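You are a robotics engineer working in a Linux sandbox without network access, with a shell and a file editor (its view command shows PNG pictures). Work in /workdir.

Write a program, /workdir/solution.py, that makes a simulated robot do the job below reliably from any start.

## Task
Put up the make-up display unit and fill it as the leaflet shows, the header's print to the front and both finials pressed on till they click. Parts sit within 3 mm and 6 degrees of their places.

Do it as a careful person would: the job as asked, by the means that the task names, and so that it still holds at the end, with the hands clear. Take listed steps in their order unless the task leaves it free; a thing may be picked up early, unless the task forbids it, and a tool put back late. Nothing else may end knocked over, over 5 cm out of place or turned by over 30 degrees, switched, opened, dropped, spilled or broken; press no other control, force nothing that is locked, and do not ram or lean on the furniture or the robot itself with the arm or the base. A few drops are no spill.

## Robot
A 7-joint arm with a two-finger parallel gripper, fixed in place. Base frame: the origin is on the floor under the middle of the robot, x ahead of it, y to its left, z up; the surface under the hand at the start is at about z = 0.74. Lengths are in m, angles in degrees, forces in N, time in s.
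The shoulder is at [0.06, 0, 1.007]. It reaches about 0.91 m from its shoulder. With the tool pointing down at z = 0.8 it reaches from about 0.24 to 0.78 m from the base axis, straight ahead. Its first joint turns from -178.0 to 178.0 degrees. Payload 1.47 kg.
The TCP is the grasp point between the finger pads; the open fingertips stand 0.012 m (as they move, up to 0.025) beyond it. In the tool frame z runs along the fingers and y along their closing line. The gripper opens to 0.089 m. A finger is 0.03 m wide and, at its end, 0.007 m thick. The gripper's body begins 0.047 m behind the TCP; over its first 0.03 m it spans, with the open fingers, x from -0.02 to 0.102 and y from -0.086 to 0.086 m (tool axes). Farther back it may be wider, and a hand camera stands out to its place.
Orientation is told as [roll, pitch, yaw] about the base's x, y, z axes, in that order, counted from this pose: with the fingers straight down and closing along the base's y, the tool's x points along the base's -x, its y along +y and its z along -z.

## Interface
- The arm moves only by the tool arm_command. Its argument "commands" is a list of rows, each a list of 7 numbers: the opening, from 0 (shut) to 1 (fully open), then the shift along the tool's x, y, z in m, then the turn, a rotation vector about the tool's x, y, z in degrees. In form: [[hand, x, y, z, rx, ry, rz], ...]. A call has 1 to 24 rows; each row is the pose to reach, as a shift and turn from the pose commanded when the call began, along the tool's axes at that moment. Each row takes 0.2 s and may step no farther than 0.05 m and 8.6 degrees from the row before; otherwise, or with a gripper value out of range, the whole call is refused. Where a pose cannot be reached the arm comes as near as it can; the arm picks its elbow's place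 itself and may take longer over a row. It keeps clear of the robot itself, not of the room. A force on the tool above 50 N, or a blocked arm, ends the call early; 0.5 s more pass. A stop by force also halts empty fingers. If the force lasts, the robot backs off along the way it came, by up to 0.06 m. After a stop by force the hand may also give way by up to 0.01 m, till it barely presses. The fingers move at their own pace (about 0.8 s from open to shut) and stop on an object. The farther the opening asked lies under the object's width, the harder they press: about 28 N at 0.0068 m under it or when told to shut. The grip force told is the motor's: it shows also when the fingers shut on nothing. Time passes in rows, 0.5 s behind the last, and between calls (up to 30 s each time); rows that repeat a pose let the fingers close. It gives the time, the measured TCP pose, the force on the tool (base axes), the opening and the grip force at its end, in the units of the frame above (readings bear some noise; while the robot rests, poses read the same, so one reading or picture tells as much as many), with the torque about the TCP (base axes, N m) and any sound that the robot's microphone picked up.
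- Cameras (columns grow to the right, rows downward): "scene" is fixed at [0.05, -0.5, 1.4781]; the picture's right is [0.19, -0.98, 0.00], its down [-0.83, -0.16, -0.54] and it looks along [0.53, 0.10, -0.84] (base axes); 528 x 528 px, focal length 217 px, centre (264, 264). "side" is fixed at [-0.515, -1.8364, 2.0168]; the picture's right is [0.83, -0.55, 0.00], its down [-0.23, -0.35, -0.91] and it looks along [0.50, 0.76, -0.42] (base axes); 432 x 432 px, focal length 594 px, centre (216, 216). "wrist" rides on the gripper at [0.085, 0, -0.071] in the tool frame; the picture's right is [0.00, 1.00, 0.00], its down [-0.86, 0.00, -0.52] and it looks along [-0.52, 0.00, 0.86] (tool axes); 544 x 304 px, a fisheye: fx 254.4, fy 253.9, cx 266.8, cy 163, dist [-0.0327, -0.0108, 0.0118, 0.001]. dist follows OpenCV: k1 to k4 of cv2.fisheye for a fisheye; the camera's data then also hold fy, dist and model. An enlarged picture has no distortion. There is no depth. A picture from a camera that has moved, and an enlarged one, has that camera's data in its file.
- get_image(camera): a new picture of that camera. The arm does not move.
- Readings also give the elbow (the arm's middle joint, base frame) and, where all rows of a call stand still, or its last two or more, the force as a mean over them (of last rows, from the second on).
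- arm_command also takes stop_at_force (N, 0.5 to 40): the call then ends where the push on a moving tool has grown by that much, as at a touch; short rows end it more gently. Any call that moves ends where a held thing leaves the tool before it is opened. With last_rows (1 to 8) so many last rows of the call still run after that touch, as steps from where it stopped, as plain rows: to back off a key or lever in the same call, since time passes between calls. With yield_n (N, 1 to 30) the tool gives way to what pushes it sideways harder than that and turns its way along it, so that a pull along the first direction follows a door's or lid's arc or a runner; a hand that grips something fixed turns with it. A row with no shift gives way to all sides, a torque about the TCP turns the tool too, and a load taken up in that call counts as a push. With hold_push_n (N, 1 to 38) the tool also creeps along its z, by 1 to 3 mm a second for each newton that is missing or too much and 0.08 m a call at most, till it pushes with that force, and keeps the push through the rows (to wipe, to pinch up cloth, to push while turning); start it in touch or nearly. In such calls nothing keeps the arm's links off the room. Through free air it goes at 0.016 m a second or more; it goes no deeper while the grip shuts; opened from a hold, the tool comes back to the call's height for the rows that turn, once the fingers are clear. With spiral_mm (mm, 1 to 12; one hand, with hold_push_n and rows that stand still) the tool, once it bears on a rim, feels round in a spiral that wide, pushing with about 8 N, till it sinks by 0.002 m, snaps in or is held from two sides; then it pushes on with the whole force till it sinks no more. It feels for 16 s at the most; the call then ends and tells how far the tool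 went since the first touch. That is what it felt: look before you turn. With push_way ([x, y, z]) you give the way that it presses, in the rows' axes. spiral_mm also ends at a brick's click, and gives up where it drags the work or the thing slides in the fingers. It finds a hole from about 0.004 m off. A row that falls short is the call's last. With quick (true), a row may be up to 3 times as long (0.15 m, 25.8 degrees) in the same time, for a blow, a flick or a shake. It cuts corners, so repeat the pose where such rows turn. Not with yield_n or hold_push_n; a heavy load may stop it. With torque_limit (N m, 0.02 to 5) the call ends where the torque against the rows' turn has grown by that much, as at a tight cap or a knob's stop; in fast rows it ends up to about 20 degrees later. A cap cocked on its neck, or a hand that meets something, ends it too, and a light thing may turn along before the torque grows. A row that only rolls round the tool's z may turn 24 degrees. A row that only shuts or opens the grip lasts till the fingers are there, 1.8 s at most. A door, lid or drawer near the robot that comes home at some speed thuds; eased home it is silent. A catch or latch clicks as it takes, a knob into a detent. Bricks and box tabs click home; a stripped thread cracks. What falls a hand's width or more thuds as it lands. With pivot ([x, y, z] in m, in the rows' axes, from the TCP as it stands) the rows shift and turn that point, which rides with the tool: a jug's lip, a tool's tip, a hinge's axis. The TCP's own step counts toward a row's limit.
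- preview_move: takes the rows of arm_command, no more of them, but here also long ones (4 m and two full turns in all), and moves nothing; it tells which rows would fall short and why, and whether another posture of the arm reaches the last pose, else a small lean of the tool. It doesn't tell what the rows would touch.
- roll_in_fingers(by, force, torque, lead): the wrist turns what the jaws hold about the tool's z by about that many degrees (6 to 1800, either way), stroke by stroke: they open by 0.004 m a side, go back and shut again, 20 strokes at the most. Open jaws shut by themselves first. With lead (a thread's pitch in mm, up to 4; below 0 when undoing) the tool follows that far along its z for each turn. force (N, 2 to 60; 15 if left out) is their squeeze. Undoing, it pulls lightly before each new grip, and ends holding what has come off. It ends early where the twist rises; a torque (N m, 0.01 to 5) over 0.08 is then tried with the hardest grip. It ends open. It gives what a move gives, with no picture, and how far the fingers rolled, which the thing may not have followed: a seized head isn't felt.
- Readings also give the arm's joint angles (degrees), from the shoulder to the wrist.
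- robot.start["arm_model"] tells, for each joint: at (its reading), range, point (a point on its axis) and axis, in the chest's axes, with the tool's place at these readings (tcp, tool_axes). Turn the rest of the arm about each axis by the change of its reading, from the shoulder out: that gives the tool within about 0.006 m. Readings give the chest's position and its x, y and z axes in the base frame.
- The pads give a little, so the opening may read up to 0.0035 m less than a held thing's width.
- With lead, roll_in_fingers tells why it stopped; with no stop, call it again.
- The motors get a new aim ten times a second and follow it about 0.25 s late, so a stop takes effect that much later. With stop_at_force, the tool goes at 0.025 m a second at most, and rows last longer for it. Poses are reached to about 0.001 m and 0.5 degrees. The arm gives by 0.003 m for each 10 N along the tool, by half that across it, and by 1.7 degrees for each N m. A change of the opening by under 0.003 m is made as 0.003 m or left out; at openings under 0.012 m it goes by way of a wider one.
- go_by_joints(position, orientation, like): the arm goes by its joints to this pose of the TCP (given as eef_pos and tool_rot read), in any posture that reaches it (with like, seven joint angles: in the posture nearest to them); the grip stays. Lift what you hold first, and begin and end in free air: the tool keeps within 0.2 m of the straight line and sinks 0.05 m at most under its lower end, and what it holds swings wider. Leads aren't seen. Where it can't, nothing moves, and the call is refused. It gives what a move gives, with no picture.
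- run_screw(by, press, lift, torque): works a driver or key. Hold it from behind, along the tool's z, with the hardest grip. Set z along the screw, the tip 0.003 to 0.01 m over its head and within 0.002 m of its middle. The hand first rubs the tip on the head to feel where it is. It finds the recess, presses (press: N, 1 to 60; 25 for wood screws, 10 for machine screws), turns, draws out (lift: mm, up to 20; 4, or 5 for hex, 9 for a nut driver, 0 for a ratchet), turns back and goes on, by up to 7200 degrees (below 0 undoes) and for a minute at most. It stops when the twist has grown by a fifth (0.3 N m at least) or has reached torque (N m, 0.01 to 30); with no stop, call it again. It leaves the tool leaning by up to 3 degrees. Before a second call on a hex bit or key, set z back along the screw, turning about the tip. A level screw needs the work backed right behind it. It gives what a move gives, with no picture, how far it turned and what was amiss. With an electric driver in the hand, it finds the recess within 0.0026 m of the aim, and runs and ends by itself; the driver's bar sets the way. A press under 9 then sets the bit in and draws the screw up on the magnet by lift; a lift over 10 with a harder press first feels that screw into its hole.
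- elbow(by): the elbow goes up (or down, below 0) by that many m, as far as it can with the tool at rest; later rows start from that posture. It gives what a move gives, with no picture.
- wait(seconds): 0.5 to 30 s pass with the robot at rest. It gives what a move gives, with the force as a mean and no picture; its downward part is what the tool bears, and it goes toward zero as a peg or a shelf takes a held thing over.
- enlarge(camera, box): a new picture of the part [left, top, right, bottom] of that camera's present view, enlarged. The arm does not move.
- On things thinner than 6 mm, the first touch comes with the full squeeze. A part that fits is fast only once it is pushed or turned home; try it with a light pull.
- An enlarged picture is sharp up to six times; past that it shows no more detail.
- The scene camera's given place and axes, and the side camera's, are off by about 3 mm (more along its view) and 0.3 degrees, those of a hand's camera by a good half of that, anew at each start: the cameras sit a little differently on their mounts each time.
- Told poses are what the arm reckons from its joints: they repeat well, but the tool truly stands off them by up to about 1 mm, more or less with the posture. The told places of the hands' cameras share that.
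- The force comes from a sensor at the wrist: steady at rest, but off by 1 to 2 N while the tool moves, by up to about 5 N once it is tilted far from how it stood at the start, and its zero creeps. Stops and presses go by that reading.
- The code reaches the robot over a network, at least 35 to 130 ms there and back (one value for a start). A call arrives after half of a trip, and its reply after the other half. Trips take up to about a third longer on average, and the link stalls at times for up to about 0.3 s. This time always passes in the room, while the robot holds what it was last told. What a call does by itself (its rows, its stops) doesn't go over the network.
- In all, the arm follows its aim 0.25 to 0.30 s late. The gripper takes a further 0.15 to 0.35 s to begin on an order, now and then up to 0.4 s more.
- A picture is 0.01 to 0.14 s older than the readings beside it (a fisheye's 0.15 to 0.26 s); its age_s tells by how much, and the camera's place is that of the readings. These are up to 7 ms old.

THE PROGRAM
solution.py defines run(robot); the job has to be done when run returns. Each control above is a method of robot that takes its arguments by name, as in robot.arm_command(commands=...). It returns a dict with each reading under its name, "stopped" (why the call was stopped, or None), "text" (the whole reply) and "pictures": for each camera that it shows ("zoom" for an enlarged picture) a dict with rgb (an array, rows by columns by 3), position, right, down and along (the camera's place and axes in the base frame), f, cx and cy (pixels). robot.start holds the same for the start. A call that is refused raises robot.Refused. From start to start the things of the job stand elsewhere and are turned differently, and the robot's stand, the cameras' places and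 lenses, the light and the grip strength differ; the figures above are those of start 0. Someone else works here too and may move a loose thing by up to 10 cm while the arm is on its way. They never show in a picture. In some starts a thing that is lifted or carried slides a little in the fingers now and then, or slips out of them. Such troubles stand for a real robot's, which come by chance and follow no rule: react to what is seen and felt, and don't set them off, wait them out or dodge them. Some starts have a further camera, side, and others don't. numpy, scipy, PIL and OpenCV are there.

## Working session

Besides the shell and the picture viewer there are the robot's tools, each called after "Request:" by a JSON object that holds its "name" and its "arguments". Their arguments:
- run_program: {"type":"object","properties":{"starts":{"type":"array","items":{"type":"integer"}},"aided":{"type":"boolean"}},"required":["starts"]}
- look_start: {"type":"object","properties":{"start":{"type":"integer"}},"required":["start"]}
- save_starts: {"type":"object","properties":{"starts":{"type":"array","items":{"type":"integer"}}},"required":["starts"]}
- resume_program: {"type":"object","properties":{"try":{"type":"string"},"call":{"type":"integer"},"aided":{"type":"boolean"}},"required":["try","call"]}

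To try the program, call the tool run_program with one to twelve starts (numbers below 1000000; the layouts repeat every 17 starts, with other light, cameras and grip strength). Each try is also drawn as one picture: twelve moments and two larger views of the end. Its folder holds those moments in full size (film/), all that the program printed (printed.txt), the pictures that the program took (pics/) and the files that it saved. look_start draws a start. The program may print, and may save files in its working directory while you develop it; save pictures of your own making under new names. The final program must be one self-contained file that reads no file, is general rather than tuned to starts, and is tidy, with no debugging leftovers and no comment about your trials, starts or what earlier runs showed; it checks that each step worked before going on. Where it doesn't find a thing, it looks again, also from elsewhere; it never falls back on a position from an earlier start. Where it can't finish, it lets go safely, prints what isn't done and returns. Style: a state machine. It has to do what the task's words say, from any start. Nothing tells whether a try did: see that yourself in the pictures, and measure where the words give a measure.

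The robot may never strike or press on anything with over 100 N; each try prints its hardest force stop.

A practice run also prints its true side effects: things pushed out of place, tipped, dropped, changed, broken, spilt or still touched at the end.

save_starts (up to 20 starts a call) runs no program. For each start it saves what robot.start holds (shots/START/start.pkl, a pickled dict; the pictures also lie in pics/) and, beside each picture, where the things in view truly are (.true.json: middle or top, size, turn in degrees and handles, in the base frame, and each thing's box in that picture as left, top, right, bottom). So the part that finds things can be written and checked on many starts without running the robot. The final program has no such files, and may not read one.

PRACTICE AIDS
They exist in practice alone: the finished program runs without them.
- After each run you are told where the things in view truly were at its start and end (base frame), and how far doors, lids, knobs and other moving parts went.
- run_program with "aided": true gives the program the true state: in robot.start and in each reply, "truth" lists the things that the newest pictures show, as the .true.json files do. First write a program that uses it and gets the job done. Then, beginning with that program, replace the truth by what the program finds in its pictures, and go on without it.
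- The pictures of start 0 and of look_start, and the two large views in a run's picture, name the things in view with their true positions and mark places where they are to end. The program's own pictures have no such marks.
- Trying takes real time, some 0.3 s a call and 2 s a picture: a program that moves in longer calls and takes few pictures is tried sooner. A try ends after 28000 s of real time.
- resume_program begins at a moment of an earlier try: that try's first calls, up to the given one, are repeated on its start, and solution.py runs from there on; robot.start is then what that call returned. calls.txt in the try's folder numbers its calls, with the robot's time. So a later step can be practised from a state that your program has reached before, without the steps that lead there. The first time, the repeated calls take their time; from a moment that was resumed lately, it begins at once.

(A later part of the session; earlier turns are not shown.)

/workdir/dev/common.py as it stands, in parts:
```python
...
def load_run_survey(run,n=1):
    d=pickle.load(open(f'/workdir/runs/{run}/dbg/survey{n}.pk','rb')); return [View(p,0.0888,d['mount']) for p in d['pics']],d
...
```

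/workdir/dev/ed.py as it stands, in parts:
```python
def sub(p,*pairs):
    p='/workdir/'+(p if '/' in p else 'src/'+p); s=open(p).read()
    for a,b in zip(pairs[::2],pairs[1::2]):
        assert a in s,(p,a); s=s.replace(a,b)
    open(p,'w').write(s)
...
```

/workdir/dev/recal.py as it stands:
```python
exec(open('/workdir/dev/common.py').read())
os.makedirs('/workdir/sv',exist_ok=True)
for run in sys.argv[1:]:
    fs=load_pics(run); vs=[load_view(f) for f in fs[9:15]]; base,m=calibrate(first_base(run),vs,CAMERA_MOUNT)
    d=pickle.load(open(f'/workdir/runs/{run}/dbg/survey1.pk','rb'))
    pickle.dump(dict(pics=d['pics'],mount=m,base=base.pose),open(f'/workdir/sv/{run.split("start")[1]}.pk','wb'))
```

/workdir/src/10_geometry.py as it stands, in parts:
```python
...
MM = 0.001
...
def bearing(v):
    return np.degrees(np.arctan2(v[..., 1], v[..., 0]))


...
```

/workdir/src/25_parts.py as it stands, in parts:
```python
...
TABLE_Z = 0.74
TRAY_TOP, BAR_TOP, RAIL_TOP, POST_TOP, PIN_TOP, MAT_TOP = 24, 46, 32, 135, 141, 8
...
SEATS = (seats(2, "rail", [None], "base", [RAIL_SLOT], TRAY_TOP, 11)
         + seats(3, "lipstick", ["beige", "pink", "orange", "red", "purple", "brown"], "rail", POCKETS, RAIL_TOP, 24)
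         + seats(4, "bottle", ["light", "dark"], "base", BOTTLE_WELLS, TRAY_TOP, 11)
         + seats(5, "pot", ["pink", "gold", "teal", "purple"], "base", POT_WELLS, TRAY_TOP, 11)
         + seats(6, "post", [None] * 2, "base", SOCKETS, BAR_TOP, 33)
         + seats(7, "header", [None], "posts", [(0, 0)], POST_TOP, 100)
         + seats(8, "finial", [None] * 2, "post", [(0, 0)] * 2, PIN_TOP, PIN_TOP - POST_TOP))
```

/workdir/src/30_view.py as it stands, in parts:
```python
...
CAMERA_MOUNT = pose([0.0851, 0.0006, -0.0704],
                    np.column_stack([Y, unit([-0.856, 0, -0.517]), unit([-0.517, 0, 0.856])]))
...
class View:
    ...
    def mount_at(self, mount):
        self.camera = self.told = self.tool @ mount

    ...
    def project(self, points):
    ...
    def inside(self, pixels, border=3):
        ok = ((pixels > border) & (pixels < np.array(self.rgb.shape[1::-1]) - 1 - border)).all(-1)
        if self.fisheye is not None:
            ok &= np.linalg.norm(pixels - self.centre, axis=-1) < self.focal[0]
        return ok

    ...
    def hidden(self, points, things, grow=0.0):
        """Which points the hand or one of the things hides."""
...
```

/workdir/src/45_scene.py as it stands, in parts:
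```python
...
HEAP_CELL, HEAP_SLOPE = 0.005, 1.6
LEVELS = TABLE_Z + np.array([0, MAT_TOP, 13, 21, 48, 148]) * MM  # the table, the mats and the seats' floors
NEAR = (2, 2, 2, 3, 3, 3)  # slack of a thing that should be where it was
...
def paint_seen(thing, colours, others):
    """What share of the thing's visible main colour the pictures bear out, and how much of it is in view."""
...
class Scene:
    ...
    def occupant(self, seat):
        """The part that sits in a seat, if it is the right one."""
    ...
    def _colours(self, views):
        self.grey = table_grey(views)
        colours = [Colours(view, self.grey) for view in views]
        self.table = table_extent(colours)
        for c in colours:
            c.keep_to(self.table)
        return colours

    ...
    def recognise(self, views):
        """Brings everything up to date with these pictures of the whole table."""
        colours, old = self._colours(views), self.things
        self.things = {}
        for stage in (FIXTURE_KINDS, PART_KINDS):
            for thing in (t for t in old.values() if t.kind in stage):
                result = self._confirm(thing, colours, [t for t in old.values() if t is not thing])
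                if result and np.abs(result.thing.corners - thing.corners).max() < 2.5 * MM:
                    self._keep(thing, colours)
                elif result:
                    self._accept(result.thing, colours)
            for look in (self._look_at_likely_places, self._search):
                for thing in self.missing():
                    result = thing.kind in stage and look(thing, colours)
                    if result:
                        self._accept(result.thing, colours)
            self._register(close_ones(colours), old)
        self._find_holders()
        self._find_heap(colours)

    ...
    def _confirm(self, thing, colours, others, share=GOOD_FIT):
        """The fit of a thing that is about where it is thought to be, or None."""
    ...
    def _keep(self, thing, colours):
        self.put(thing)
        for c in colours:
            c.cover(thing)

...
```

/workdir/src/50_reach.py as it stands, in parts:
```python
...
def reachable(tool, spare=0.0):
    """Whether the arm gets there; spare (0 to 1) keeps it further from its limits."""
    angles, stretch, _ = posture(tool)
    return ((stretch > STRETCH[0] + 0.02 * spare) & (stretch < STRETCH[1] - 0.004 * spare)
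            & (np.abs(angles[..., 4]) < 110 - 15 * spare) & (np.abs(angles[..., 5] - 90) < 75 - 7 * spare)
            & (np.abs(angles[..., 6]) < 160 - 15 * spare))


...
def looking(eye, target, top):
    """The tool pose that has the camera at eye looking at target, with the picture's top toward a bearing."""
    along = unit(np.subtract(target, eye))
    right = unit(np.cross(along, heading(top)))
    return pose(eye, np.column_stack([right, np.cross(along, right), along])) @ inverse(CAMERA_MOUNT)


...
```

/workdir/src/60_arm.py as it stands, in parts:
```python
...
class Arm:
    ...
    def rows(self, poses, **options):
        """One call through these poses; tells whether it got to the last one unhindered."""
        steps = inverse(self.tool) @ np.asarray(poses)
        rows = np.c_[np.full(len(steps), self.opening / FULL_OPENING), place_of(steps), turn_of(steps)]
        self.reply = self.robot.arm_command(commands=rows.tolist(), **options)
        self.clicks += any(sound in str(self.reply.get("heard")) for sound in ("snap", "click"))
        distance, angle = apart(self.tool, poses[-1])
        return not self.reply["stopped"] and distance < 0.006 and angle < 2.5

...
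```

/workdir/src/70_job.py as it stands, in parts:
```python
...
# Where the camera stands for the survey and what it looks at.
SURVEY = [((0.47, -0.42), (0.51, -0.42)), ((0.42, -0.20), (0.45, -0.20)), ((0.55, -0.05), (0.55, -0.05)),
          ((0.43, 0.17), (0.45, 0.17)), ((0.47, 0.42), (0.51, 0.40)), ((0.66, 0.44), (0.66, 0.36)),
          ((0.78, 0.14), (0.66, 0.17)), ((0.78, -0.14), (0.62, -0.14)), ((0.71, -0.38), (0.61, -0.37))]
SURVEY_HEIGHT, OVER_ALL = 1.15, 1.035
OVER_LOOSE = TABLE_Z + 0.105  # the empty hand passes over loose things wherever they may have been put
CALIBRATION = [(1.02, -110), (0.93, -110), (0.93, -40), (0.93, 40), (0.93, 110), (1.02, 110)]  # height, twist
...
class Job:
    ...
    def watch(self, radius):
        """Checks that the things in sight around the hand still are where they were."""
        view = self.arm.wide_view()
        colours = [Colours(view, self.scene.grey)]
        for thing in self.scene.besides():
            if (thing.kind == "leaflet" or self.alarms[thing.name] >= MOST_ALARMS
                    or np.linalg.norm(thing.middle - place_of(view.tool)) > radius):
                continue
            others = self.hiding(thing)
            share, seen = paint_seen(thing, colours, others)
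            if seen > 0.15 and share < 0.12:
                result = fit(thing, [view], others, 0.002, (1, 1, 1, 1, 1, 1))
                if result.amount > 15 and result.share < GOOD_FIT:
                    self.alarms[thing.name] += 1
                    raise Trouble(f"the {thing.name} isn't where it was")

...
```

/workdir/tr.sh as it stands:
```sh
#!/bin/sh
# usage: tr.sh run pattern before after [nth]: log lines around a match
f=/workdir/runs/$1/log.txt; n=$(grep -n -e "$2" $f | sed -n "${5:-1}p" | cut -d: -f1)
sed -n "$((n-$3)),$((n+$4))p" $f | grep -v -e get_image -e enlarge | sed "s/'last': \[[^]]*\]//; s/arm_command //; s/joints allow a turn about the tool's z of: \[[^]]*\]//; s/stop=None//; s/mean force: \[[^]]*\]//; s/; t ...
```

View /workdir/v/a.png

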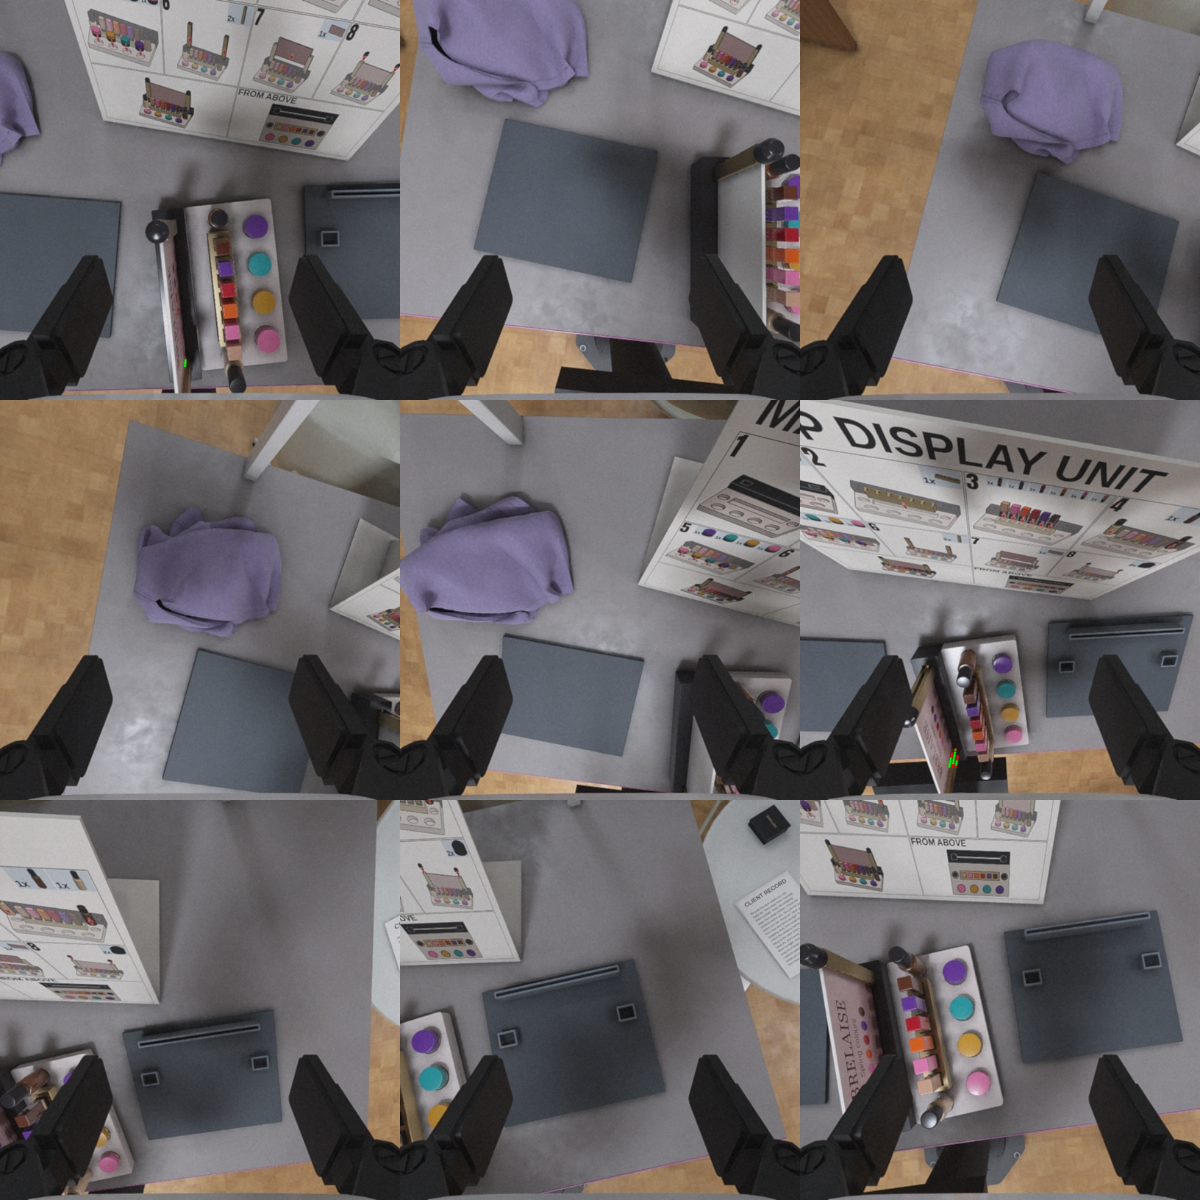

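```bash
cd /workdir && cat > /tmp/cov.py <<'E'
exec(open('/workdir/dev/common.py').read())
views,d=load_run_survey('020_start4',1)
v0=[v for v in views if v.fisheye is None][0]
def cover(S):
    xs=np.arange(0.26,0.92,0.04); ys=np.arange(0.62,-0.66,-0.04)
    for z in (0.75,0.89):
        g=np.stack([*np.meshgrid(xs,ys,indexing='ij'),np.full((len(xs),len(ys)),z)],-1); n=np.zeros(g.shape[:2],int)
        for (x,y),t in S:
            tool=looking([x,y,SURVEY_HEIGHT],[*t,TABLE_Z+0.02],0.3*bearing(np.array([x,y])))
            if not reachable(tool): print('unreach',x,y); continue
            v0.tool=tool; v0.mount_at(CAMERA_MOUNT); p=g.reshape(-1,3)
            n+=(v0.inside(v0.project(p))&~v0.hidden(p,[])).reshape(n.shape)
        print('z',z,' y from +0.62 to -0.62')
        for x,r in list(zip(xs,n))[::-1]:
            if z<0.8 or x<0.76: print('%.2f'%x,' '.join(map(str,r)))
cover(SURVEY)
cover(SURVEY+[((0.47,-0.16),(0.30,-0.13)),((0.47,0.16),(0.30,0.13))])
E
python3 /tmp/cov.py; W=170 ./tr.sh 020_start3 TROUBLE 8 3; W=170 ./tr.sh 020_start9 TROUBLE 6 3;  W=170 ./tr.sh 020_start9 TROUBLE 8 3 2; grep -h "watch low" runs/020_*/log.txt | cut -c1-150
```

```text
z 0.75  y from +0.62 to -0.62
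0.90 1 1 1 1 3 3 3 3 3 4 4 4 4 4 4 4 3 3 2 4 4 4 4 4 3 3 3 2 1 0 0 0
0.86 1 2 2 3 3 3 3 3 3 4 4 4 4 6 5 5 4 4 3 4 4 4 4 4 4 4 3 2 2 2 2 2
0.82 2 2 2 3 3 3 3 3 3 4 5 5 6 7 6 6 6 5 6 5 5 5 5 5 4 4 3 2 2 2 2 2
0.78 2 2 3 4 4 4 4 4 4 5 5 5 6 7 6 6 6 5 6 5 5 5 5 5 5 5 4 3 3 3 3 2
0.74 2 2 3 4 4 4 4 4 4 5 5 5 6 7 6 6 6 5 6 5 5 5 5 5 5 5 4 4 3 3 3 2
0.70 2 2 3 4 4 4 4 4 4 5 5 6 6 7 6 6 6 6 6 7 5 5 5 5 5 5 4 4 3 3 3 2
0.66 2 2 3 4 4 4 4 4 4 5 5 6 6 7 6 6 6 6 7 7 5 5 5 5 5 5 4 4 3 3 2 2
0.62 2 2 3 4 4 4 4 4 4 5 5 6 5 7 6 6 6 7 7 7 5 5 5 5 5 4 4 4 3 3 2 2
0.58 2 2 3 4 4 4 4 4 4 5 6 6 5 6 6 6 6 6 7 7 5 5 5 5 5 4 4 4 4 3 2 2
0.54 2 2 2 3 4 3 3 4 4 5 6 6 5 5 5 5 6 6 6 6 5 5 5 5 5 4 4 4 4 3 2 2
0.50 2 2 2 3 4 3 3 3 4 6 6 6 4 5 5 6 5 6 5 6 5 5 5 5 4 3 4 4 4 2 2 2
0.46 2 2 2 3 3 3 3 3 4 6 5 3 4 5 5 6 5 4 5 5 4 3 4 5 4 3 4 4 4 1 1 2
0.42 1 2 2 1 3 3 3 4 4 6 4 3 3 4 5 5 5 4 5 4 4 3 4 5 4 3 3 4 4 2 1 1
0.38 1 1 1 1 2 2 2 3 4 5 2 2 3 4 5 4 3 3 4 5 4 3 4 4 4 3 3 3 4 1 0 1
0.34 1 0 0 1 2 2 2 2 3 3 3 2 3 4 4 4 3 4 4 5 4 4 4 4 2 2 3 3 3 1 0 0
0.30 0 0 0 1 2 2 2 2 2 3 3 3 2 3 3 3 2 3 3 5 4 4 4 4 3 2 2 3 3 0 0 0
0.26 0 0 0 1 2 1 2 0 0 1 1 1 1 2 2 2 2 2 2 2 2 2 2 2 1 0 2 3 2 0 0 0
z 0.89  y from +0.62 to -0.62
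0.74 0 1 1 1 2 2 3 3 3 3 3 2 3 2 3 3 3 2 2 2 3 3 4 3 3 2 2 2 2 1 1 0
0.70 0 2 2 2 2 2 3 3 3 3 3 2 3 2 4 4 5 3 3 3 3 3 4 3 3 2 2 2 2 2 2 1
0.66 1 2 2 2 2 2 4 4 4 4 4 3 4 3 4 3 5 4 3 3 4 5 5 4 4 3 3 2 2 2 2 1
0.62 1 1 2 2 2 2 4 4 3 3 3 3 4 4 4 2 4 4 3 4 4 5 5 4 4 4 3 2 2 2 2 1
0.58 1 1 2 1 2 3 4 3 3 3 3 2 4 5 3 2 4 4 3 4 4 4 4 3 4 4 3 2 2 2 2 1
0.54 1 1 2 1 2 3 3 3 3 4 3 2 4 4 3 2 4 3 3 3 3 4 4 3 3 4 3 2 1 2 2 1
0.50 1 1 1 1 2 2 3 3 3 4 3 3 3 3 2 3 4 3 3 3 2 4 4 3 3 4 3 2 1 1 2 1
0.46 0 1 1 1 1 1 2 2 3 2 3 3 2 1 1 3 4 3 3 2 2 5 4 2 3 3 2 2 1 1 2 1
0.42 0 1 1 0 1 1 2 2 2 1 1 2 1 1 1 3 4 3 3 3 2 2 2 1 2 3 2 2 0 1 1 0
0.38 0 1 0 0 1 1 1 2 1 1 1 1 1 1 0 2 3 1 2 2 1 1 1 1 2 2 1 1 0 0 1 0
0.34 0 0 0 0 1 1 1 1 0 0 1 1 1 1 0 0 0 0 1 1 1 1 1 0 0 2 1 1 0 0 1 0
0.30 0 0 0 0 0 0 0 0 0 0 1 1 1 1 1 0 0 0 1 1 1 1 1 0 0 1 0 0 0 0 0 0
0.26 0 0 0 0 0 0 0 0 0 0 0 0 0 0 0 0 0 0 0 0 0 0 0 0 0 0 0 0 0 0 0 0
z 0.75  y from +0.62 to -0.62
0.90 1 1 1 1 3 3 3 3 3 4 4 4 4 4 4 4 3 3 2 4 4 4 4 4 3 3 3 2 1 0 0 0
0.86 1 2 2 3 3 3 3 3 3 4 4 4 4 6 5 5 4 4 3 4 4 4 4 4 4 4 3 2 2 2 2 2
0.82 2 2 2 3 3 3 3 3 3 4 5 5 6 7 6 6 6 5 6 5 5 5 5 5 4 4 3 2 2 2 2 2
0.78 2 2 3 4 4 4 4 4 4 5 5 5 6 7 6 6 6 5 6 5 5 5 5 5 5 5 4 3 3 3 3 2
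0.74 2 2 3 4 4 4 4 4 4 5 5 5 6 7 6 6 6 5 6 5 5 5 5 5 5 5 4 4 3 3 3 2
0.70 2 2 3 4 4 4 4 4 4 5 5 6 6 7 6 6 6 6 6 7 5 5 5 5 5 5 4 4 3 3 3 2
0.66 2 2 3 4 4 4 4 4 4 5 5 6 6 7 6 6 6 6 7 7 5 5 5 5 5 5 4 4 3 3 2 2
0.62 2 2 3 4 4 4 4 4 4 5 5 6 5 8 7 7 7 8 8 7 5 5 5 5 5 4 4 4 3 3 2 2
0.58 2 2 3 4 4 4 4 5 5 6 7 7 6 8 8 8 8 8 9 8 6 6 6 6 6 4 4 4 4 3 2 2
0.54 2 2 2 3 4 3 4 5 5 6 7 7 7 7 7 7 8 8 8 8 6 6 6 6 6 5 4 4 4 3 2 2
0.50 2 2 2 3 4 4 4 4 5 7 7 7 6 7 7 8 7 8 7 8 6 6 6 6 5 4 5 4 4 2 2 2
0.46 2 2 2 3 3 4 4 4 5 7 6 5 6 7 7 8 7 6 7 7 5 4 5 6 5 4 5 4 4 1 1 2
0.42 1 2 2 1 3 4 4 5 5 7 5 5 5 6 7 7 7 6 7 6 6 4 5 6 5 4 4 4 4 2 1 1
0.38 1 1 1 1 2 3 3 4 5 6 3 4 5 6 7 6 5 5 6 7 6 4 5 5 5 4 4 3 4 1 0 1
0.34 1 0 0 1 3 3 3 3 4 4 5 4 5 6 6 6 5 6 6 7 6 6 5 5 3 3 4 3 3 1 0 0
0.30 0 0 0 1 3 3 3 3 3 4 5 5 4 5 5 5 4 5 5 7 6 6 5 5 4 3 3 4 3 0 0 0
0.26 0 0 0 1 3 2 3 1 1 3 3 3 3 4 4 4 4 4 4 4 4 4 4 3 2 1 3 4 2 0 0 0
z 0.89  y from +0.62 to -0.62
0.74 0 1 1 1 2 2 3 3 3 3 3 2 3 2 3 3 3 2 2 2 3 3 4 3 3 2 2 2 2 1 1 0
0.70 0 2 2 2 2 2 3 3 3 3 3 2 3 2 4 4 5 3 3 3 3 3 4 3 3 2 2 2 2 2 2 1
0.66 1 2 2 2 2 2 4 4 4 4 4 3 4 3 4 3 5 4 3 3 4 5 5 4 4 3 3 2 2 2 2 1
0.62 1 1 2 2 2 2 4 4 3 3 3 3 4 4 4 2 4 4 3 4 4 5 5 4 4 4 3 2 2 2 2 1
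0.58 1 1 2 1 2 3 4 3 3 3 3 2 4 5 3 2 4 4 3 4 4 4 4 3 4 4 3 2 2 2 2 1
0.54 1 1 2 1 2 3 3 3 3 5 4 3 5 5 4 4 6 4 4 4 4 5 5 3 3 4 3 2 1 2 2 1
0.50 1 1 1 1 2 2 3 3 4 5 4 4 4 4 3 5 6 4 4 4 3 5 5 4 3 4 3 2 1 1 2 1
0.46 0 1 1 1 1 1 2 3 4 3 4 4 3 2 3 5 6 5 4 3 3 6 5 3 3 3 2 2 1 1 2 1
0.42 0 1 1 0 1 1 2 3 3 2 2 3 2 2 3 5 6 5 4 4 3 3 3 2 3 3 2 2 0 1 1 0
0.38 0 1 0 0 1 1 1 3 2 2 2 2 2 3 2 4 5 3 3 3 2 2 2 2 3 2 1 1 0 0 1 0
0.34 0 0 0 0 1 1 1 2 1 1 2 2 2 3 2 2 2 2 3 2 2 2 2 1 1 2 1 1 0 0 1 0
0.30 0 0 0 0 0 0 0 1 1 1 2 2 2 3 3 1 1 2 3 2 2 2 2 1 1 1 0 0 0 0 0 0
0.26 0 0 0 0 0 0 1 1 0 0 1 1 2 2 1 1 1 1 2 2 1 1 0 0 1 1 0 0 0 0 0 0
#411 {'stop_at_force': 6.0, 'n': 7, } -> t609.6 p[0.7252, 0.1525, 0.7763] r[0.1, 0.2, -87.5] F[-0.6, -0.1, 0.3] w0.0328 q[5, 56, 13, 65, -12, 60, -74]
#412 {'n': 1, } -> t610.8 p[0.7252, 0.1524, 0.7763] r[0.1, 0.2, -87.5] F[-0.8, 0.1, 0.0] w0.0248 q[5, 56, 13, 65, -12, 60, -74]
== carry after #412 right finial
#413 {'n': 4, } -> t612.3 p[0.7255, 0.1521, 0.8016] r[0.1, 0.2, -87.5] F[-0.6, 0.1, -0.5] w0.0248 q[5, 54, 13, 64, -12, 63, -74]
#414 {'n': 2, } -> t613.5 p[0.7251, 0.1524, 0.847] r[0.1, 0.2, -87.5] F[-0.5, 0.1, 0.0] w0.0248 q[5, 51, 13, 62, -11, 68, -75]
#415 {'n': 17, } -> t617.6 p[0.7381, -0.1333, 0.9399] r[0.0, 1.0, 165.6] F[-0.7, 0.0, 0.3] w0.0248 q[-9, 52, -5, 45, 4, 82, 2]
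   watch low: header 0.00/0.63 e0.29/85
!! TROUBLE the header isn't where it was
== recover after #416 right finial
== put_back after #416 right finial
#417 {'n': 17, } -> t621.8 p[0.7238, 0.1519, 0.8468] r[-0.2, -0.1, -87.2] F[-1.4, -0.3, 0.1] w0.0248 q[5, 51, 14, 62, -12, 68, -75]
   watch low: gold pot 0.27/0.55 e0.69/53
   locate right finial [438.8 211.5 748.1] tilt 0.0 yaw -40.6 moved [0.3 0.5 0.1] share 0.73/0.73/46
#44 {'n': 4, } -> t78.3 p[0.4389, 0.2118, 0.8212] r[0.2, 0.3, -145.6] F[-0.2, -0.2, -0.1] w0.0332 q[8, 7, 21, 136, -4, 37, -2]
   locate right finial [438.8 211.5 748.1] tilt 0.0 yaw -40.6 moved [0. 0. 0.] share 0.01/0.01/43
!! TROUBLE the right finial isn't where it was
== recover after #45 right finial
== survey after #45 
#46 {'n': 2, } -> t79.6 p[0.439, 0.2116, 0.8695] r[0.2, 0.4, -145.7] F[-0.6, -0.4, -0.2] w0.0332 q[8, 1, 22, 133, -1, 45, -5]
   locate orange lipstick [505.4 373.4 756.9] tilt 87.9 yaw 43.1 moved [-0.2  0.1  0.1] share 0.88/0.89/58
== grasp after #210 orange lipstick
#211 {'n': 1, } -> t296.0 p[0.4627, 0.4183, 0.8068] r[-0.3, 42.9, 133.1] F[0.0, -0.2, -0.1] w0.028 q[73, 43, -16, 90, -33, 66, 125]
#212 {'stop_at_force': 6.0, 'n': 7, } -> t298.0 p[0.4631, 0.4186, 0.7796] r[0.4, 42.9, 133.6] F[0.1, 0.0, 0.0] w0.028 q[72, 47, -16, 89, -33, 64, 126]
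#213 {'n': 1, } -> t299.2 p[0.4632, 0.4187, 0.7798] r[0.4, 42.8, 133.6] F[0.2, -0.1, 0.3] w0.0192 q[72, 47, -16, 89, -33, 64, 126]
== carry after #213 orange lipstick
#214 {'n': 4, } -> t300.8 p[0.4631, 0.4188, 0.8055] r[0.4, 42.9, 133.6] F[0.1, 0.1, -0.3] w0.0 q[72, 44, -16, 89, -33, 66, 124] stop=stopped in row 4: the held thing left
!! TROUBLE the arm didn't get where it should (stopped in row 4: the held thing left the tool
== recover after #214 orange lipstick
== survey after #214 
#215 {'n': 3, } -> t302.0 p[0.463, 0.4186, 0.872] r[0.3, 42.8, 133.6] F[0.2, -0.3, -0.2] w0.0 q[73, 38, -16, 88, -33, 72, 120]
   watch low: header 0.00/0.22 e0.85/100
   watch low: header 0.28/0.44 e0.67/71
   watch low: brown lipstick 0.11/0.20 e0.68/30
   watch low: gold pot 0.21/0.80 e0.71/38
   watch low: dark bottle 0.30/0.18 e0.67/78
   watch low: purple pot 0.10/0.36 e0.62/12
   watch low: purple lipstick 0.11/0.39 e0.71/36
   watch low: orange lipstick 0.24/0.45 e0.42/26; header 0.00/0.66 e0.80/88
   watch low: teal pot 0.05/0.76 e0.47/38; purple pot 0.00/0.68 e0.54/39
   watch low: orange lipstick 0.27/0.50 e0.73/31; header 0.00/0.67 e0.84/85
   watch low: orange lipstick 0.26/0.56 e0.73/75
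   watch low: header 0.27/0.67 e0.74/64
   watch low: purple lipstick 0.25/0.31 e0.86/36; brown lipstick 0.23/0.18 e0.64/29
   watch low: gold pot 0.30/0.79 e0.72/36
   watch low: purple pot 0.00/0.65 e0.71/35
   watch low: gold pot 0.16/0.85 e0.72/39; purple pot 0.00/0.56 e0.63/39; teal pot 0.08/0.67 e0.71/38
   watch low: orange lipstick 0.25/0.54 e0.69/44; red lipstick 0.27/0.52 e0.57/32; header 0.00/0.72 e0.92/93
   watch low: header 0.00/0.63 e0.29/85
   watch low: header 0.00/0.63 e0.94/86
   watch low: base 0.26/0.19 e0.81/149
   watch low: base 0.12/0.23 e0.82/171
   watch low: base 0.19/0.25 e0.81/188
   watch low: base 0.17/0.24 e0.81/197
   watch low: purple lipstick 0.09/0.40 e0.46/33
   watch low: base 0.13/0.21 e0.83/179
   watch low: orange lipstick 0.13/0.52 e0.57/30
   watch low: base 0.17/0.25 e0.82/218
   watch low: purple lipstick 0.25/0.18 e0.53/23
   watch low: header 0.00/0.38 e0.86/110; dark bottle 0.23/0.18 e0.29/71
   watch low: pink lipstick 0.19/0.44 e0.59/39
   watch low: header 0.16/0.26 e0.72/53
   watch low: header 0.15/0.25 e0.87/61
   watch low: header 0.00/1.10 e0.65/43
   watch low: header 0.00/1.14 e0.76/41
   watch low: orange lipstick 0.20/0.61 e0.74/58; red lipstick 0.23/0.32 e0.61/40
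   watch low: orange lipstick 0.06/0.26 e0.45/20
   watch low: brown lipstick 0.18/0.16 e0.35/5; pink lipstick 0.00/0.17 e0.60/22
   watch low: orange lipstick 0.14/0.18 e0.56/9
   watch low: header 0.00/0.15 e0.89/50; purple pot 0.06/0.55 e0.70/26
   watch low: purple lipstick 0.08/0.19 e0.52/25
   watch low: right finial 0.29/0.69 e0.35/30; teal pot 0.17/0.73 e0.52/39; purple pot 0.00/0.64 e0.59/38
   watch low: orange lipstick 0.30/0.42 e0.57/26; red lipstick 0.29/0.53 e0.62/30; header 0.00/0.66 e0.90/88
   watch low: light bottle 0.24/0.21 e0.67/75
   watch low: header 0.00/0.65 e0.94/86
   watch low: orange lipstick 0.00/0.57 e0.83/77
   watch low: orange lipstick 0.25/0.25 e0.54/35
   watch low: brown lipstick 0.11/0.17 e0.74/28
   watch low: gold pot 0.22/0.82 e0.73/37
   watch low: purple pot 0.05/0.52 e0.78/25
   watch low: right post 0.27/0.32 e0.64/141; purple lipstick 0.27/0.27 e0.37/29
   watch low: gold pot 0.08/0.81 e0.73/39; teal pot 0.10/0.61 e0.53/39; purple pot 0.00/0.53 e0.57/38
   watch low: orange lipstick 0.23/0.54 e0.66/44; header 0.00/0.73 e0.46/89
   watch low: orange lipstick 0.00/0.24 e0.68/28; purple pot 0.00/0.71 e0.50/27
   watch low: orange lipstick 0.30/0.52 e0.81/31; header 0.00/0.65 e0.93/87
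   watch low: gold pot 0.27/0.55 e0.69/53
   watch low: pink lipstick 0.22/0.28 e0.75/24
   watch low: red lipstick 0.26/0.16 e0.72/26
   watch low: purple lipstick 0.02/0.20 e0.81/35; brown lipstick 0.11/0.18 e0.73/34
   watch low: purple lipstick 0.17/0.16 e0.58/22
   watch low: gold pot 0.25/0.75 e0.74/35
   watch low: purple pot 0.07/0.53 e0.66/27
   watch low: gold pot 0.22/0.37 e0.45/24
   watch low: header 0.00/0.67 e0.86/89
   watch low: gold pot 0.13/0.52 e0.40/31; purple pot 0.00/0.49 e0.63/36; teal pot 0.11/0.49 e0.50/38
   watch low: header 0.00/0.66 e0.89/88
```

```bash
cd /workdir && cat dev/ed.py; for r in runs/020_*; do n=$(grep -n "^== thread" $r/log.txt | head -1 | cut -d: -f1); echo $r; sed -n "$n,$((n+16))p" $r/log.txt | grep -v "enlarge\|get_image" | sed "s/'last': \[[^]]*\]//; s/arm_command //; s/joints allow.*//; s/q\[[^]]*\]//; s/stop=None//" | awk '/== choose/{exit} {print}' | cut -c1-150; done; grep -h "plan header" runs/020_*/log.txt
```

```text
def sub(p,*pairs):
    p='/workdir/'+(p if '/' in p else 'src/'+p); s=open(p).read()
    for a,b in zip(pairs[::2],pairs[1::2]):
        assert a in s,(p,a); s=s.replace(a,b)
    open(p,'w').write(s)
def between(p,a,b,new):
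    p='/workdir/'+(p if '/' in p else 'src/'+p); s=open(p).read(); i=s.index(a); j=s.index(b,i) if b else len(s)
    open(p,'w').write(s[:i]+new+s[j:])
runs/020_start10
== thread after #334 header
#335 {'n': 2, } -> t508.2 p[0.6454, -0.0181, 0.9923] r[0.1, -11.8, -91.4] F[0.1, -0.2, -1.1] w0.004   | 
#336 {'stop_at_force': 3.0, 'n': 10, } -> t510.8 p[0.6454, -0.0184, 0.9803] r[-0.4, -11.5, -91.4] F[0.6, -0.6, -0.9] w0.004   | 
#337 {'n': 2, } -> t511.9 p[0.6452, -0.0228, 0.9812] r[0.0, -11.1, -90.9] F[0.5, -0.5, -1.1] w0.004   | 
#338 {'stop_at_force': 3.0, 'n': 9, } -> t514.3 p[0.6453, -0.017, 0.9732] r[0.3, -15.3, -91.3] F[0.2, -0.5, -0.9] w0.004   | 
== insert after #338 header
#339 {'stop_at_force': 6.0, 'n': 24, } -> t519.9 p[0.6448, -0.0148, 0.9291] r[0.2, -15.3, -91.3] F[0.6, -0.5, -0.3] w0.004   | 
#340 {'stop_at_force': 6.0, 'n': 24, } -> t525.3 p[0.6456, -0.0144, 0.8832] r[0.3, -15.3, -91.3] F[0.4, -0.2, -0.6] w0.004   | 
#341 {'stop_at_force': 6.0, 'n': 2, } -> t526.3 p[0.6456, -0.0144, 0.8815] r[0.3, -15.1, -91.7] F[-0.1, -0.6, 4.3] w0.004   | 
== release after #341 header
#342 {'n': 1, } -> t527.9 p[0.6454, -0.0143, 0.8815] r[0.3, -15.1, -91.7] F[0.5, -0.3, -0.1] w0.0149   | mean force: [0.47, -0.23, -0.08] 
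#343 {'n': 6, } -> t529.8 p[0.6446, -0.0143, 0.9241] r[0.3, -15.1, -91.7] F[0.3, -0.6, -0.2] w0.0149   | mean force: [0.13, -0.53, -0.07] 
   locate header [645.7 -19.9 788.2] tilt 0.0 yaw -91.6 moved [-0.1 -0.6  0.8] share 0.88/0.85/101
runs/020_start3
== thread after #360 header
#361 {'n': 3, } -> t539.5 p[0.7345, -0.0068, 0.9943] r[-0.9, 10.5, 90.5] F[-0.4, 0.7, -0.4] w0.004   | 
#362 {'stop_at_force': 3.0, 'n': 10, } -> t542.2 p[0.7355, -0.0068, 0.9831] r[-0.4, 11.3, 90.6] F[-0.7, 0.4, -0.3] w0.004   | 
#363 {'n': 1, } -> t543.1 p[0.7353, -0.0108, 0.9825] r[-0.7, 10.8, 90.5] F[-0.9, 0.6, -0.5] w0.004   | 
#364 {'stop_at_force': 3.0, 'n': 9, } -> t545.5 p[0.7359, -0.0044, 0.9748] r[0.2, 14.5, 91.0] F[-0.8, 0.4, -0.7] w0.004   | 
== insert after #364 header
#365 {'stop_at_force': 6.0, 'n': 24, } -> t550.9 p[0.7371, -0.0019, 0.9281] r[0.3, 14.5, 91.1] F[-0.5, 0.5, -0.2] w0.004   | 
#366 {'stop_at_force': 6.0, 'n': 24, } -> t556.4 p[0.7359, -0.0032, 0.8813] r[0.3, 14.5, 90.6] F[-0.6, 0.5, 0.0] w0.004   | 
#367 {'stop_at_force': 6.0, 'n': 1, } -> t557.2 p[0.7367, -0.0025, 0.8805] r[0.2, 14.7, 90.5] F[-1.2, 0.5, 2.5] w0.004   | 
== release after #367 header
#368 {'n': 1, } -> t558.5 p[0.7365, -0.0025, 0.8788] r[0.2, 14.7, 91.0] F[-0.9, 0.4, 0.2] w0.0148   | mean force: [-0.92, 0.43, 1.11] 
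#369 {'n': 6, } -> t560.3 p[0.7361, -0.0023, 0.9262] r[0.2, 14.7, 91.0] F[-0.6, 0.5, 0.0] w0.0148   | mean force: [-0.7, 0.5, 0.26] 
   locate header [736.9 -28.  788. ] tilt 0.0 yaw -89.2 moved [0.3 0.8 2.3] share 0.95/0.85/100
runs/020_start4
== thread after #412 header
#413 {'n': 2, } -> t618.2 p[0.4257, -0.0115, 0.9895] r[-0.1, 3.5, -175.3] F[-0.7, 0.3, -1.0] w0.004   | 
#414 {'stop_at_force': 3.0, 'n': 10, } -> t620.9 p[0.4266, -0.0118, 0.9775] r[-0.4, 3.7, -175.3] F[-0.6, 0.3, -0.9] w0.004   | 
#415 {'n': 2, } -> t621.9 p[0.4216, -0.0125, 0.9781] r[0.0, 3.4, -175.3] F[-0.5, 0.2, -1.0] w0.004   | 
#416 {'stop_at_force': 3.0, 'n': 8, } -> t624.1 p[0.4286, -0.0113, 0.9715] r[-0.3, 0.4, -175.4] F[-0.6, 0.1, -0.9] w0.004   | 
== insert after #416 header
#417 {'stop_at_force': 6.0, 'n': 24, } -> t629.5 p[0.4289, -0.0117, 0.9248] r[-0.2, 0.3, -175.4] F[-0.6, 0.3, -0.9] w0.004   | 
#418 {'stop_at_force': 6.0, 'n': 24, } -> t634.9 p[0.4291, -0.0113, 0.8787] r[-0.2, 0.3, -175.4] F[-0.9, 0.5, -0.2] w0.004   | 
#419 {'stop_at_force': 6.0, 'n': 1, } -> t635.7 p[0.4293, -0.0118, 0.8783] r[-0.3, 0.1, -175.5] F[0.0, 1.0, 2.6] w0.004   | 
== release after #419 header
#420 {'n': 1, } -> t637.0 p[0.4285, -0.0114, 0.8763] r[-0.3, 0.1, -175.5] F[-0.6, 0.4, -0.4] w0.0149   | mean force: [-0.44, 0.41, 0.66] 
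#421 {'n': 7, } -> t639.0 p[0.4286, -0.0115, 0.9269] r[-0.3, 0.3, -175.5] F[-0.4, 0.2, -0.7] w0.0149   | mean force: [-0.62, 0.29, -0.6] 
   locate header [429.2 -11.  788. ] tilt 0.0 yaw 4.6 moved [0.2 0.4 1.5] share 0.90/0.81/100
runs/020_start7
== thread after #382 header
#383 {'n': 2, } -> t546.4 p[0.6495, 0.0253, 0.9894] r[-0.1, -4.2, 89.9] F[-0.5, 0.3, -1.4] w0.004   | 
#384 {'stop_at_force': 3.0, 'n': 10, } -> t549.0 p[0.6491, 0.0253, 0.9779] r[-0.1, -4.1, 89.9] F[-0.5, 0.3, -1.1] w0.004   | 
#385 {'n': 2, } -> t550.0 p[0.6494, 0.0215, 0.9779] r[-0.1, -4.1, 89.9] F[-0.6, 0.5, -1.2] w0.004   | 
#386 {'stop_at_force': 3.0, 'n': 8, } -> t551.8 p[0.6496, 0.0237, 0.9772] r[-0.1, -1.8, 89.4] F[-0.6, 0.3, 0.0] w0.004  stop=stopped in row 6: the for
#387 {'n': 1, } -> t552.6 p[0.6492, 0.0208, 0.9752] r[-0.3, -3.4, 89.9] F[-0.9, 0.4, -1.4] w0.004   | 
#388 {'n': 1, } -> t553.4 p[0.6497, 0.0208, 0.9778] r[0.0, -4.3, 89.4] F[-0.8, 0.4, -1.2] w0.004   | 
#389 {'stop_at_force': 3.0, 'n': 8, } -> t555.5 p[0.6502, 0.0246, 0.9764] r[-0.3, -2.1, 89.5] F[-0.7, 0.3, 0.7] w0.004  stop=stopped in row 7: the for
#390 {'n': 1, } -> t556.3 p[0.6501, 0.0212, 0.9766] r[0.2, -3.0, 89.6] F[-0.8, 0.3, -1.3] w0.004   | 
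#391 {'n': 1, } -> t557.1 p[0.6486, 0.021, 0.9772] r[-0.3, -3.9, 90.1] F[-0.8, 0.3, -1.3] w0.004   | 
#392 {'stop_at_force': 3.0, 'n': 8, } -> t559.3 p[0.6489, 0.0273, 0.9718] r[-0.1, -0.5, 90.1] F[-0.8, 0.3, -1.3] w0.004   | 
== insert after #392 header
#393 {'stop_at_force': 6.0, 'n': 24, } -> t564.7 p[0.6497, 0.0283, 0.9254] r[-0.1, -0.5, 90.0] F[-0.6, 0.2, -1.3] w0.004   | 
#394 {'stop_at_force': 6.0, 'n': 24, } -> t570.1 p[0.6488, 0.0289, 0.8791] r[-0.1, -0.3, 90.0] F[-0.9, 0.8, 1.3] w0.004   | 
#395 {'stop_at_force': 6.0, 'n': 1, } -> t570.9 p[0.6503, 0.029, 0.8789] r[0.1, -0.1, 89.6] F[-2.0, 1.9, 5.7] w0.004   | 
== release after #395 header
#396 {'n': 1, } -> t572.5 p[0.6501, 0.0289, 0.8786] r[0.1, 0.1, 89.6] F[-0.4, 0.3, -0.5] w0.0149   | mean force: [-0.54, 0.38, -0.41] 
runs/020_start8
== thread after #398 header
#399 {'n': 2, } -> t612.5 p[0.7003, 0.0015, 0.9946] r[-0.1, 11.8, 90.1] F[-0.1, -0.4, -0.3] w0.004   | 
#400 {'stop_at_force': 3.0, 'n': 10, } -> t615.1 p[0.7004, 0.0002, 0.9828] r[0.3, 11.2, 89.6] F[-0.2, -0.6, -0.1] w0.004   | 
#401 {'n': 1, } -> t615.9 p[0.7011, -0.0031, 0.9831] r[0.2, 11.2, 89.6] F[0.0, -0.3, -0.5] w0.004   | 
#402 {'stop_at_force': 3.0, 'n': 9, } -> t618.5 p[0.701, 0.0033, 0.9753] r[0.0, 15.3, 89.9] F[-0.6, -0.6, -0.5] w0.004   | 
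== insert after #402 header
#403 {'stop_at_force': 6.0, 'n': 24, } -> t623.9 p[0.7002, 0.0046, 0.9295] r[0.1, 15.3, 90.0] F[-0.2, -0.6, 0.0] w0.004   | 
#404 {'stop_at_force': 6.0, 'n': 24, } -> t629.3 p[0.7004, 0.0053, 0.8841] r[0.1, 15.3, 89.5] F[-0.1, -0.5, -0.3] w0.004   | 
#405 {'stop_at_force': 6.0, 'n': 2, } -> t630.3 p[0.7008, 0.0051, 0.8819] r[0.1, 15.3, 89.6] F[-0.9, -0.6, 3.5] w0.004   | 
== release after #405 header
#406 {'n': 1, } -> t631.5 p[0.7003, 0.0049, 0.879] r[0.1, 15.3, 89.8] F[-0.2, -0.7, 0.3] w0.0148   | mean force: [-0.33, -0.48, 1.59] 
#407 {'n': 7, } -> t633.5 p[0.7007, 0.005, 0.9276] r[0.0, 15.3, 89.8] F[-0.1, -0.6, 0.0] w0.0148   | mean force: [-0.19, -0.55, 0.12] 
   locate header [700.3 -20.8 788.1] tilt 0.0 yaw -89.8 moved [ 0.  -0.5  1.4] share 0.95/0.93/100
runs/020_start9
== thread after #473 header
#474 {'n': 2, } -> t632.8 p[0.6004, 0.0261, 0.9894] r[-0.1, -4.5, 89.6] F[-0.1, 0.0, -0.5] w0.004   | 
#475 {'stop_at_force': 3.0, 'n': 11, } -> t635.6 p[0.6002, 0.0256, 0.9768] r[0.0, -4.0, 89.8] F[-0.1, -0.1, -1.1] w0.004   | 
#476 {'n': 1, } -> t636.4 p[0.6, 0.0224, 0.9778] r[0.0, -4.0, 89.8] F[-0.1, 0.0, -0.6] w0.004   | 
#477 {'stop_at_force': 3.0, 'n': 8, } -> t638.5 p[0.6008, 0.028, 0.9705] r[0.1, -0.7, 89.8] F[-0.1, 0.0, -0.6] w0.004   | 
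== insert after #477 header
#478 {'stop_at_force': 6.0, 'n': 24, } -> t643.9 p[0.6007, 0.0294, 0.924] r[0.2, -0.7, 89.8] F[-0.1, -0.2, -0.7] w0.004   | 
#479 {'stop_at_force': 6.0, 'n': 24, } -> t649.5 p[0.6009, 0.0293, 0.8784] r[-0.1, -0.4, 90.1] F[-0.3, 0.2, 1.4] w0.004   | 
#480 {'stop_at_force': 6.0, 'n': 1, } -> t650.2 p[0.6012, 0.0295, 0.8782] r[-0.1, -0.3, 90.0] F[-1.6, 1.0, 5.5] w0.004   | 
== release after #480 header
#481 {'n': 1, } -> t651.8 p[0.601, 0.0292, 0.8781] r[-0.1, -0.2, 90.0] F[0.1, -0.1, 0.0] w0.0148   | mean force: [0.07, -0.03, 0.12] 
#482 {'n': 7, } -> t653.8 p[0.6005, 0.029, 0.9243] r[-0.2, -0.9, 90.0] F[-0.1, 0.0, -0.2] w0.0148   | mean force: [-0.07, -0.17, -0.2] 
   locate header [601.2  29.6 788.2] tilt 0.0 yaw -89.9 moved [-0.1 -0.4  1.1] share 0.88/0.89/100
   plan header -> header mark 7.9 lean 15 w 0.004 grip [-6.  0. 96.] q7 -102/-76 cpu 0.5
   plan header -> header mark 5.7 lean 15 w 0.004 grip [-26.   0.  96.] q7 76/99 cpu 0.6
   plan header -> header mark 12.8 lean 0 w 0.004 grip [ 0.  0. 93.] q7 55/-7 cpu 0.6
   plan header -> header mark 12.0 lean 0 w 0.004 grip [ 0.  0. 93.] q7 67/93 cpu 0.6
   plan header -> header mark 5.9 lean 15 w 0.004 grip [-26.   0.  96.] q7 76/102 cpu 0.5
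   plan header -> header mark 12.1 lean 0 w 0.004 grip [ 0.  0. 93.] q7 62/93 cpu 0.7
```

```bash
cd /workdir && python3 - <<'E'
exec(open('dev/ed.py').read())
sub('25_parts.py','[(0, 0)], POST_TOP, 100)','[(0, 0)], POST_TOP, 102)')
sub('45_scene.py','[0, MAT_TOP, 13, 21, 48, 148]','[0, MAT_TOP, 13, 21, 46, 148]')
sub('70_job.py','''SURVEY = [((0.47, -0.42), (0.51, -0.42)), ((0.42, -0.20), (0.45, -0.20)), ((0.55, -0.05), (0.55, -0.05)),
          ((0.43, 0.17), (0.45, 0.17)), ((0.47, 0.42), (0.51, 0.40)), ((0.66, 0.44), (0.66, 0.36)),
          ((0.78, 0.14), (0.66, 0.17)), ((0.78, -0.14), (0.62, -0.14)), ((0.71, -0.38), (0.61, -0.37))]
''','''SURVEY = [((0.47, -0.42), (0.51, -0.42)), ((0.42, -0.20), (0.45, -0.20)), ((0.55, -0.05), (0.55, -0.05)),
          ((0.47, 0.00), (0.30, 0.00)), ((0.43, 0.17), (0.45, 0.17)), ((0.47, 0.42), (0.51, 0.40)),
          ((0.66, 0.44), (0.66, 0.36)), ((0.78, 0.14), (0.66, 0.17)), ((0.78, -0.14), (0.62, -0.14)),
          ((0.71, -0.38), (0.61, -0.37))]
''','if (thing.kind == "leaflet" or self.alarms','if (thing.kind in ("leaflet", "header") or self.alarms')
sub('45_scene.py','''        colours, old = self._colours(views), self.things
        self.things = {}
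''','''        colours, old = self._colours(views), self.things
        seated = [self.occupant(seat) for seat in SEATS if "base" in old]
        self.things = {}
''','''                result = self._confirm(thing, colours, [t for t in old.values() if t is not thing])
                if result and np.abs(result.thing.corners - thing.corners).max() < 2.5 * MM:
                    self._keep(thing, colours)
''','''                others = [t for t in old.values() if t is not thing]
                result = self._confirm(thing, colours, others)
                unseen = thing in seated and paint_seen(thing, colours, others)[1] < 0.5
                if unseen or (result and np.abs(result.thing.corners - thing.corners).max() < 2.5 * MM):
                    self._keep(thing, colours)
''')
E
sed -i 's/^cover(SURVEY+.*//' /tmp/cov.py; python3 /tmp/cov.py | tail -8; sed -i 's/fs\[9:15\]/fs[10:16]/' dev/recal.py; ./build.sh dev/rec.py dev/trace.py; grep -n "survey after\|mount" runs/020_*/log.txt | cut -c1-130
```

```text
0.54 1 1 2 1 2 3 3 3 3 4 3 2 5 5 4 3 5 4 4 4 3 4 4 3 3 4 3 2 1 2 2 1
0.50 1 1 1 1 2 2 3 3 3 4 3 4 4 4 3 4 5 4 4 4 3 4 4 3 3 4 3 2 1 1 2 1
0.46 0 1 1 1 1 1 2 2 3 2 3 4 3 2 2 4 5 4 4 3 3 5 4 2 3 3 2 2 1 1 2 1
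0.42 0 1 1 0 1 1 2 2 2 1 1 3 2 2 2 4 5 4 4 4 3 2 2 1 2 3 2 2 0 1 1 0
0.38 0 1 0 0 1 1 1 2 1 1 2 2 2 2 1 3 4 2 3 3 2 2 1 1 2 2 1 1 0 0 1 0
0.34 0 0 0 0 1 1 1 1 0 0 2 2 2 2 1 1 1 1 2 2 2 2 1 0 0 2 1 1 0 0 1 0
0.30 0 0 0 0 0 0 0 0 0 0 2 2 1 2 2 1 1 1 2 1 2 2 1 0 0 1 0 0 0 0 0 0
0.26 0 0 0 0 0 0 0 0 0 1 1 0 0 1 1 1 1 1 1 0 0 1 1 0 0 0 0 0 0 0 0 0
runs/020_start10/log.txt:3:== survey after #1 
runs/020_start10/log.txt:43:   mount [-0.45  1.28 -3.2 ] [0.02 0.05 0.09] cpu 61 missing []
runs/020_start10/log.txt:720:== survey after #417 
runs/020_start10/log.txt:748:   mount [-0.45  1.28 -3.2 ] [0.02 0.05 0.09] cpu 6 missing []
runs/020_start3/log.txt:3:== survey after #1 
runs/020_start3/log.txt:48:   mount [ 1.26 -0.4  -2.12] [ 0.18 -0.02 -0.02] cpu 45 missing []
runs/020_start3/log.txt:722:== survey after #421 
runs/020_start3/log.txt:751:   mount [ 1.26 -0.4  -2.12] [ 0.18 -0.02 -0.02] cpu 6 missing []
runs/020_start3/log.txt:831:== survey after #484 
runs/020_start3/log.txt:859:   mount [ 1.26 -0.4  -2.12] [ 0.18 -0.02 -0.02] cpu 5 missing []
runs/020_start4/log.txt:3:== survey after #1 
runs/020_start4/log.txt:46:   mount [-0.89  1.22 -0.87] [0.13 0.17 0.07] cpu 54 missing []
runs/020_start4/log.txt:834:== survey after #492 
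runs/020_start4/log.txt:886:   mount [-0.89  1.22 -0.87] [0.13 0.17 0.07] cpu 61 missing []
runs/020_start4/log.txt:918:== survey after #546 
runs/020_start4/log.txt:995:   mount [-0.89  1.22 -0.87] [0.13 0.17 0.07] cpu 114 missing []
runs/020_start7/log.txt:3:== survey after #1 
runs/020_start7/log.txt:48:   mount [ 0.15 -0.19 -1.37] [0.02 0.19 0.18] cpu 67 missing []
runs/020_start7/log.txt:805:== survey after #474 
runs/020_start7/log.txt:833:   mount [ 0.15 -0.19 -1.37] [0.02 0.19 0.18] cpu 5 missing []
runs/020_start8/log.txt:3:== survey after #1 
runs/020_start8/log.txt:44:   mount [-0.2   0.82 -0.16] [-0.02  0.1   0.01] cpu 42 missing []
runs/020_start8/log.txt:822:== survey after #484 
runs/020_start8/log.txt:850:   mount [-0.2   0.82 -0.16] [-0.02  0.1   0.01] cpu 6 missing []
runs/020_start9/log.txt:3:== survey after #1 
runs/020_start9/log.txt:43:   mount [-0.4  -0.3   0.58] [-0.07  0.01  0.04] cpu 48 missing []
runs/020_start9/log.txt:79:== survey after #45 
runs/020_start9/log.txt:109:   mount [-0.4  -0.3   0.58] [-0.07  0.01  0.04] cpu 10 missing []
runs/020_start9/log.txt:377:== survey after #214 
runs/020_start9/log.txt:406:   mount [-0.4  -0.3   0.58] [-0.07  0.01  0.04] cpu 6 missing []
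runs/020_start9/log.txt:956:== survey after #550 
runs/020_start9/log.txt:984:   mount [-0.4  -0.3   0.58] [-0.07  0.01  0.04] cpu 5 missing []
```

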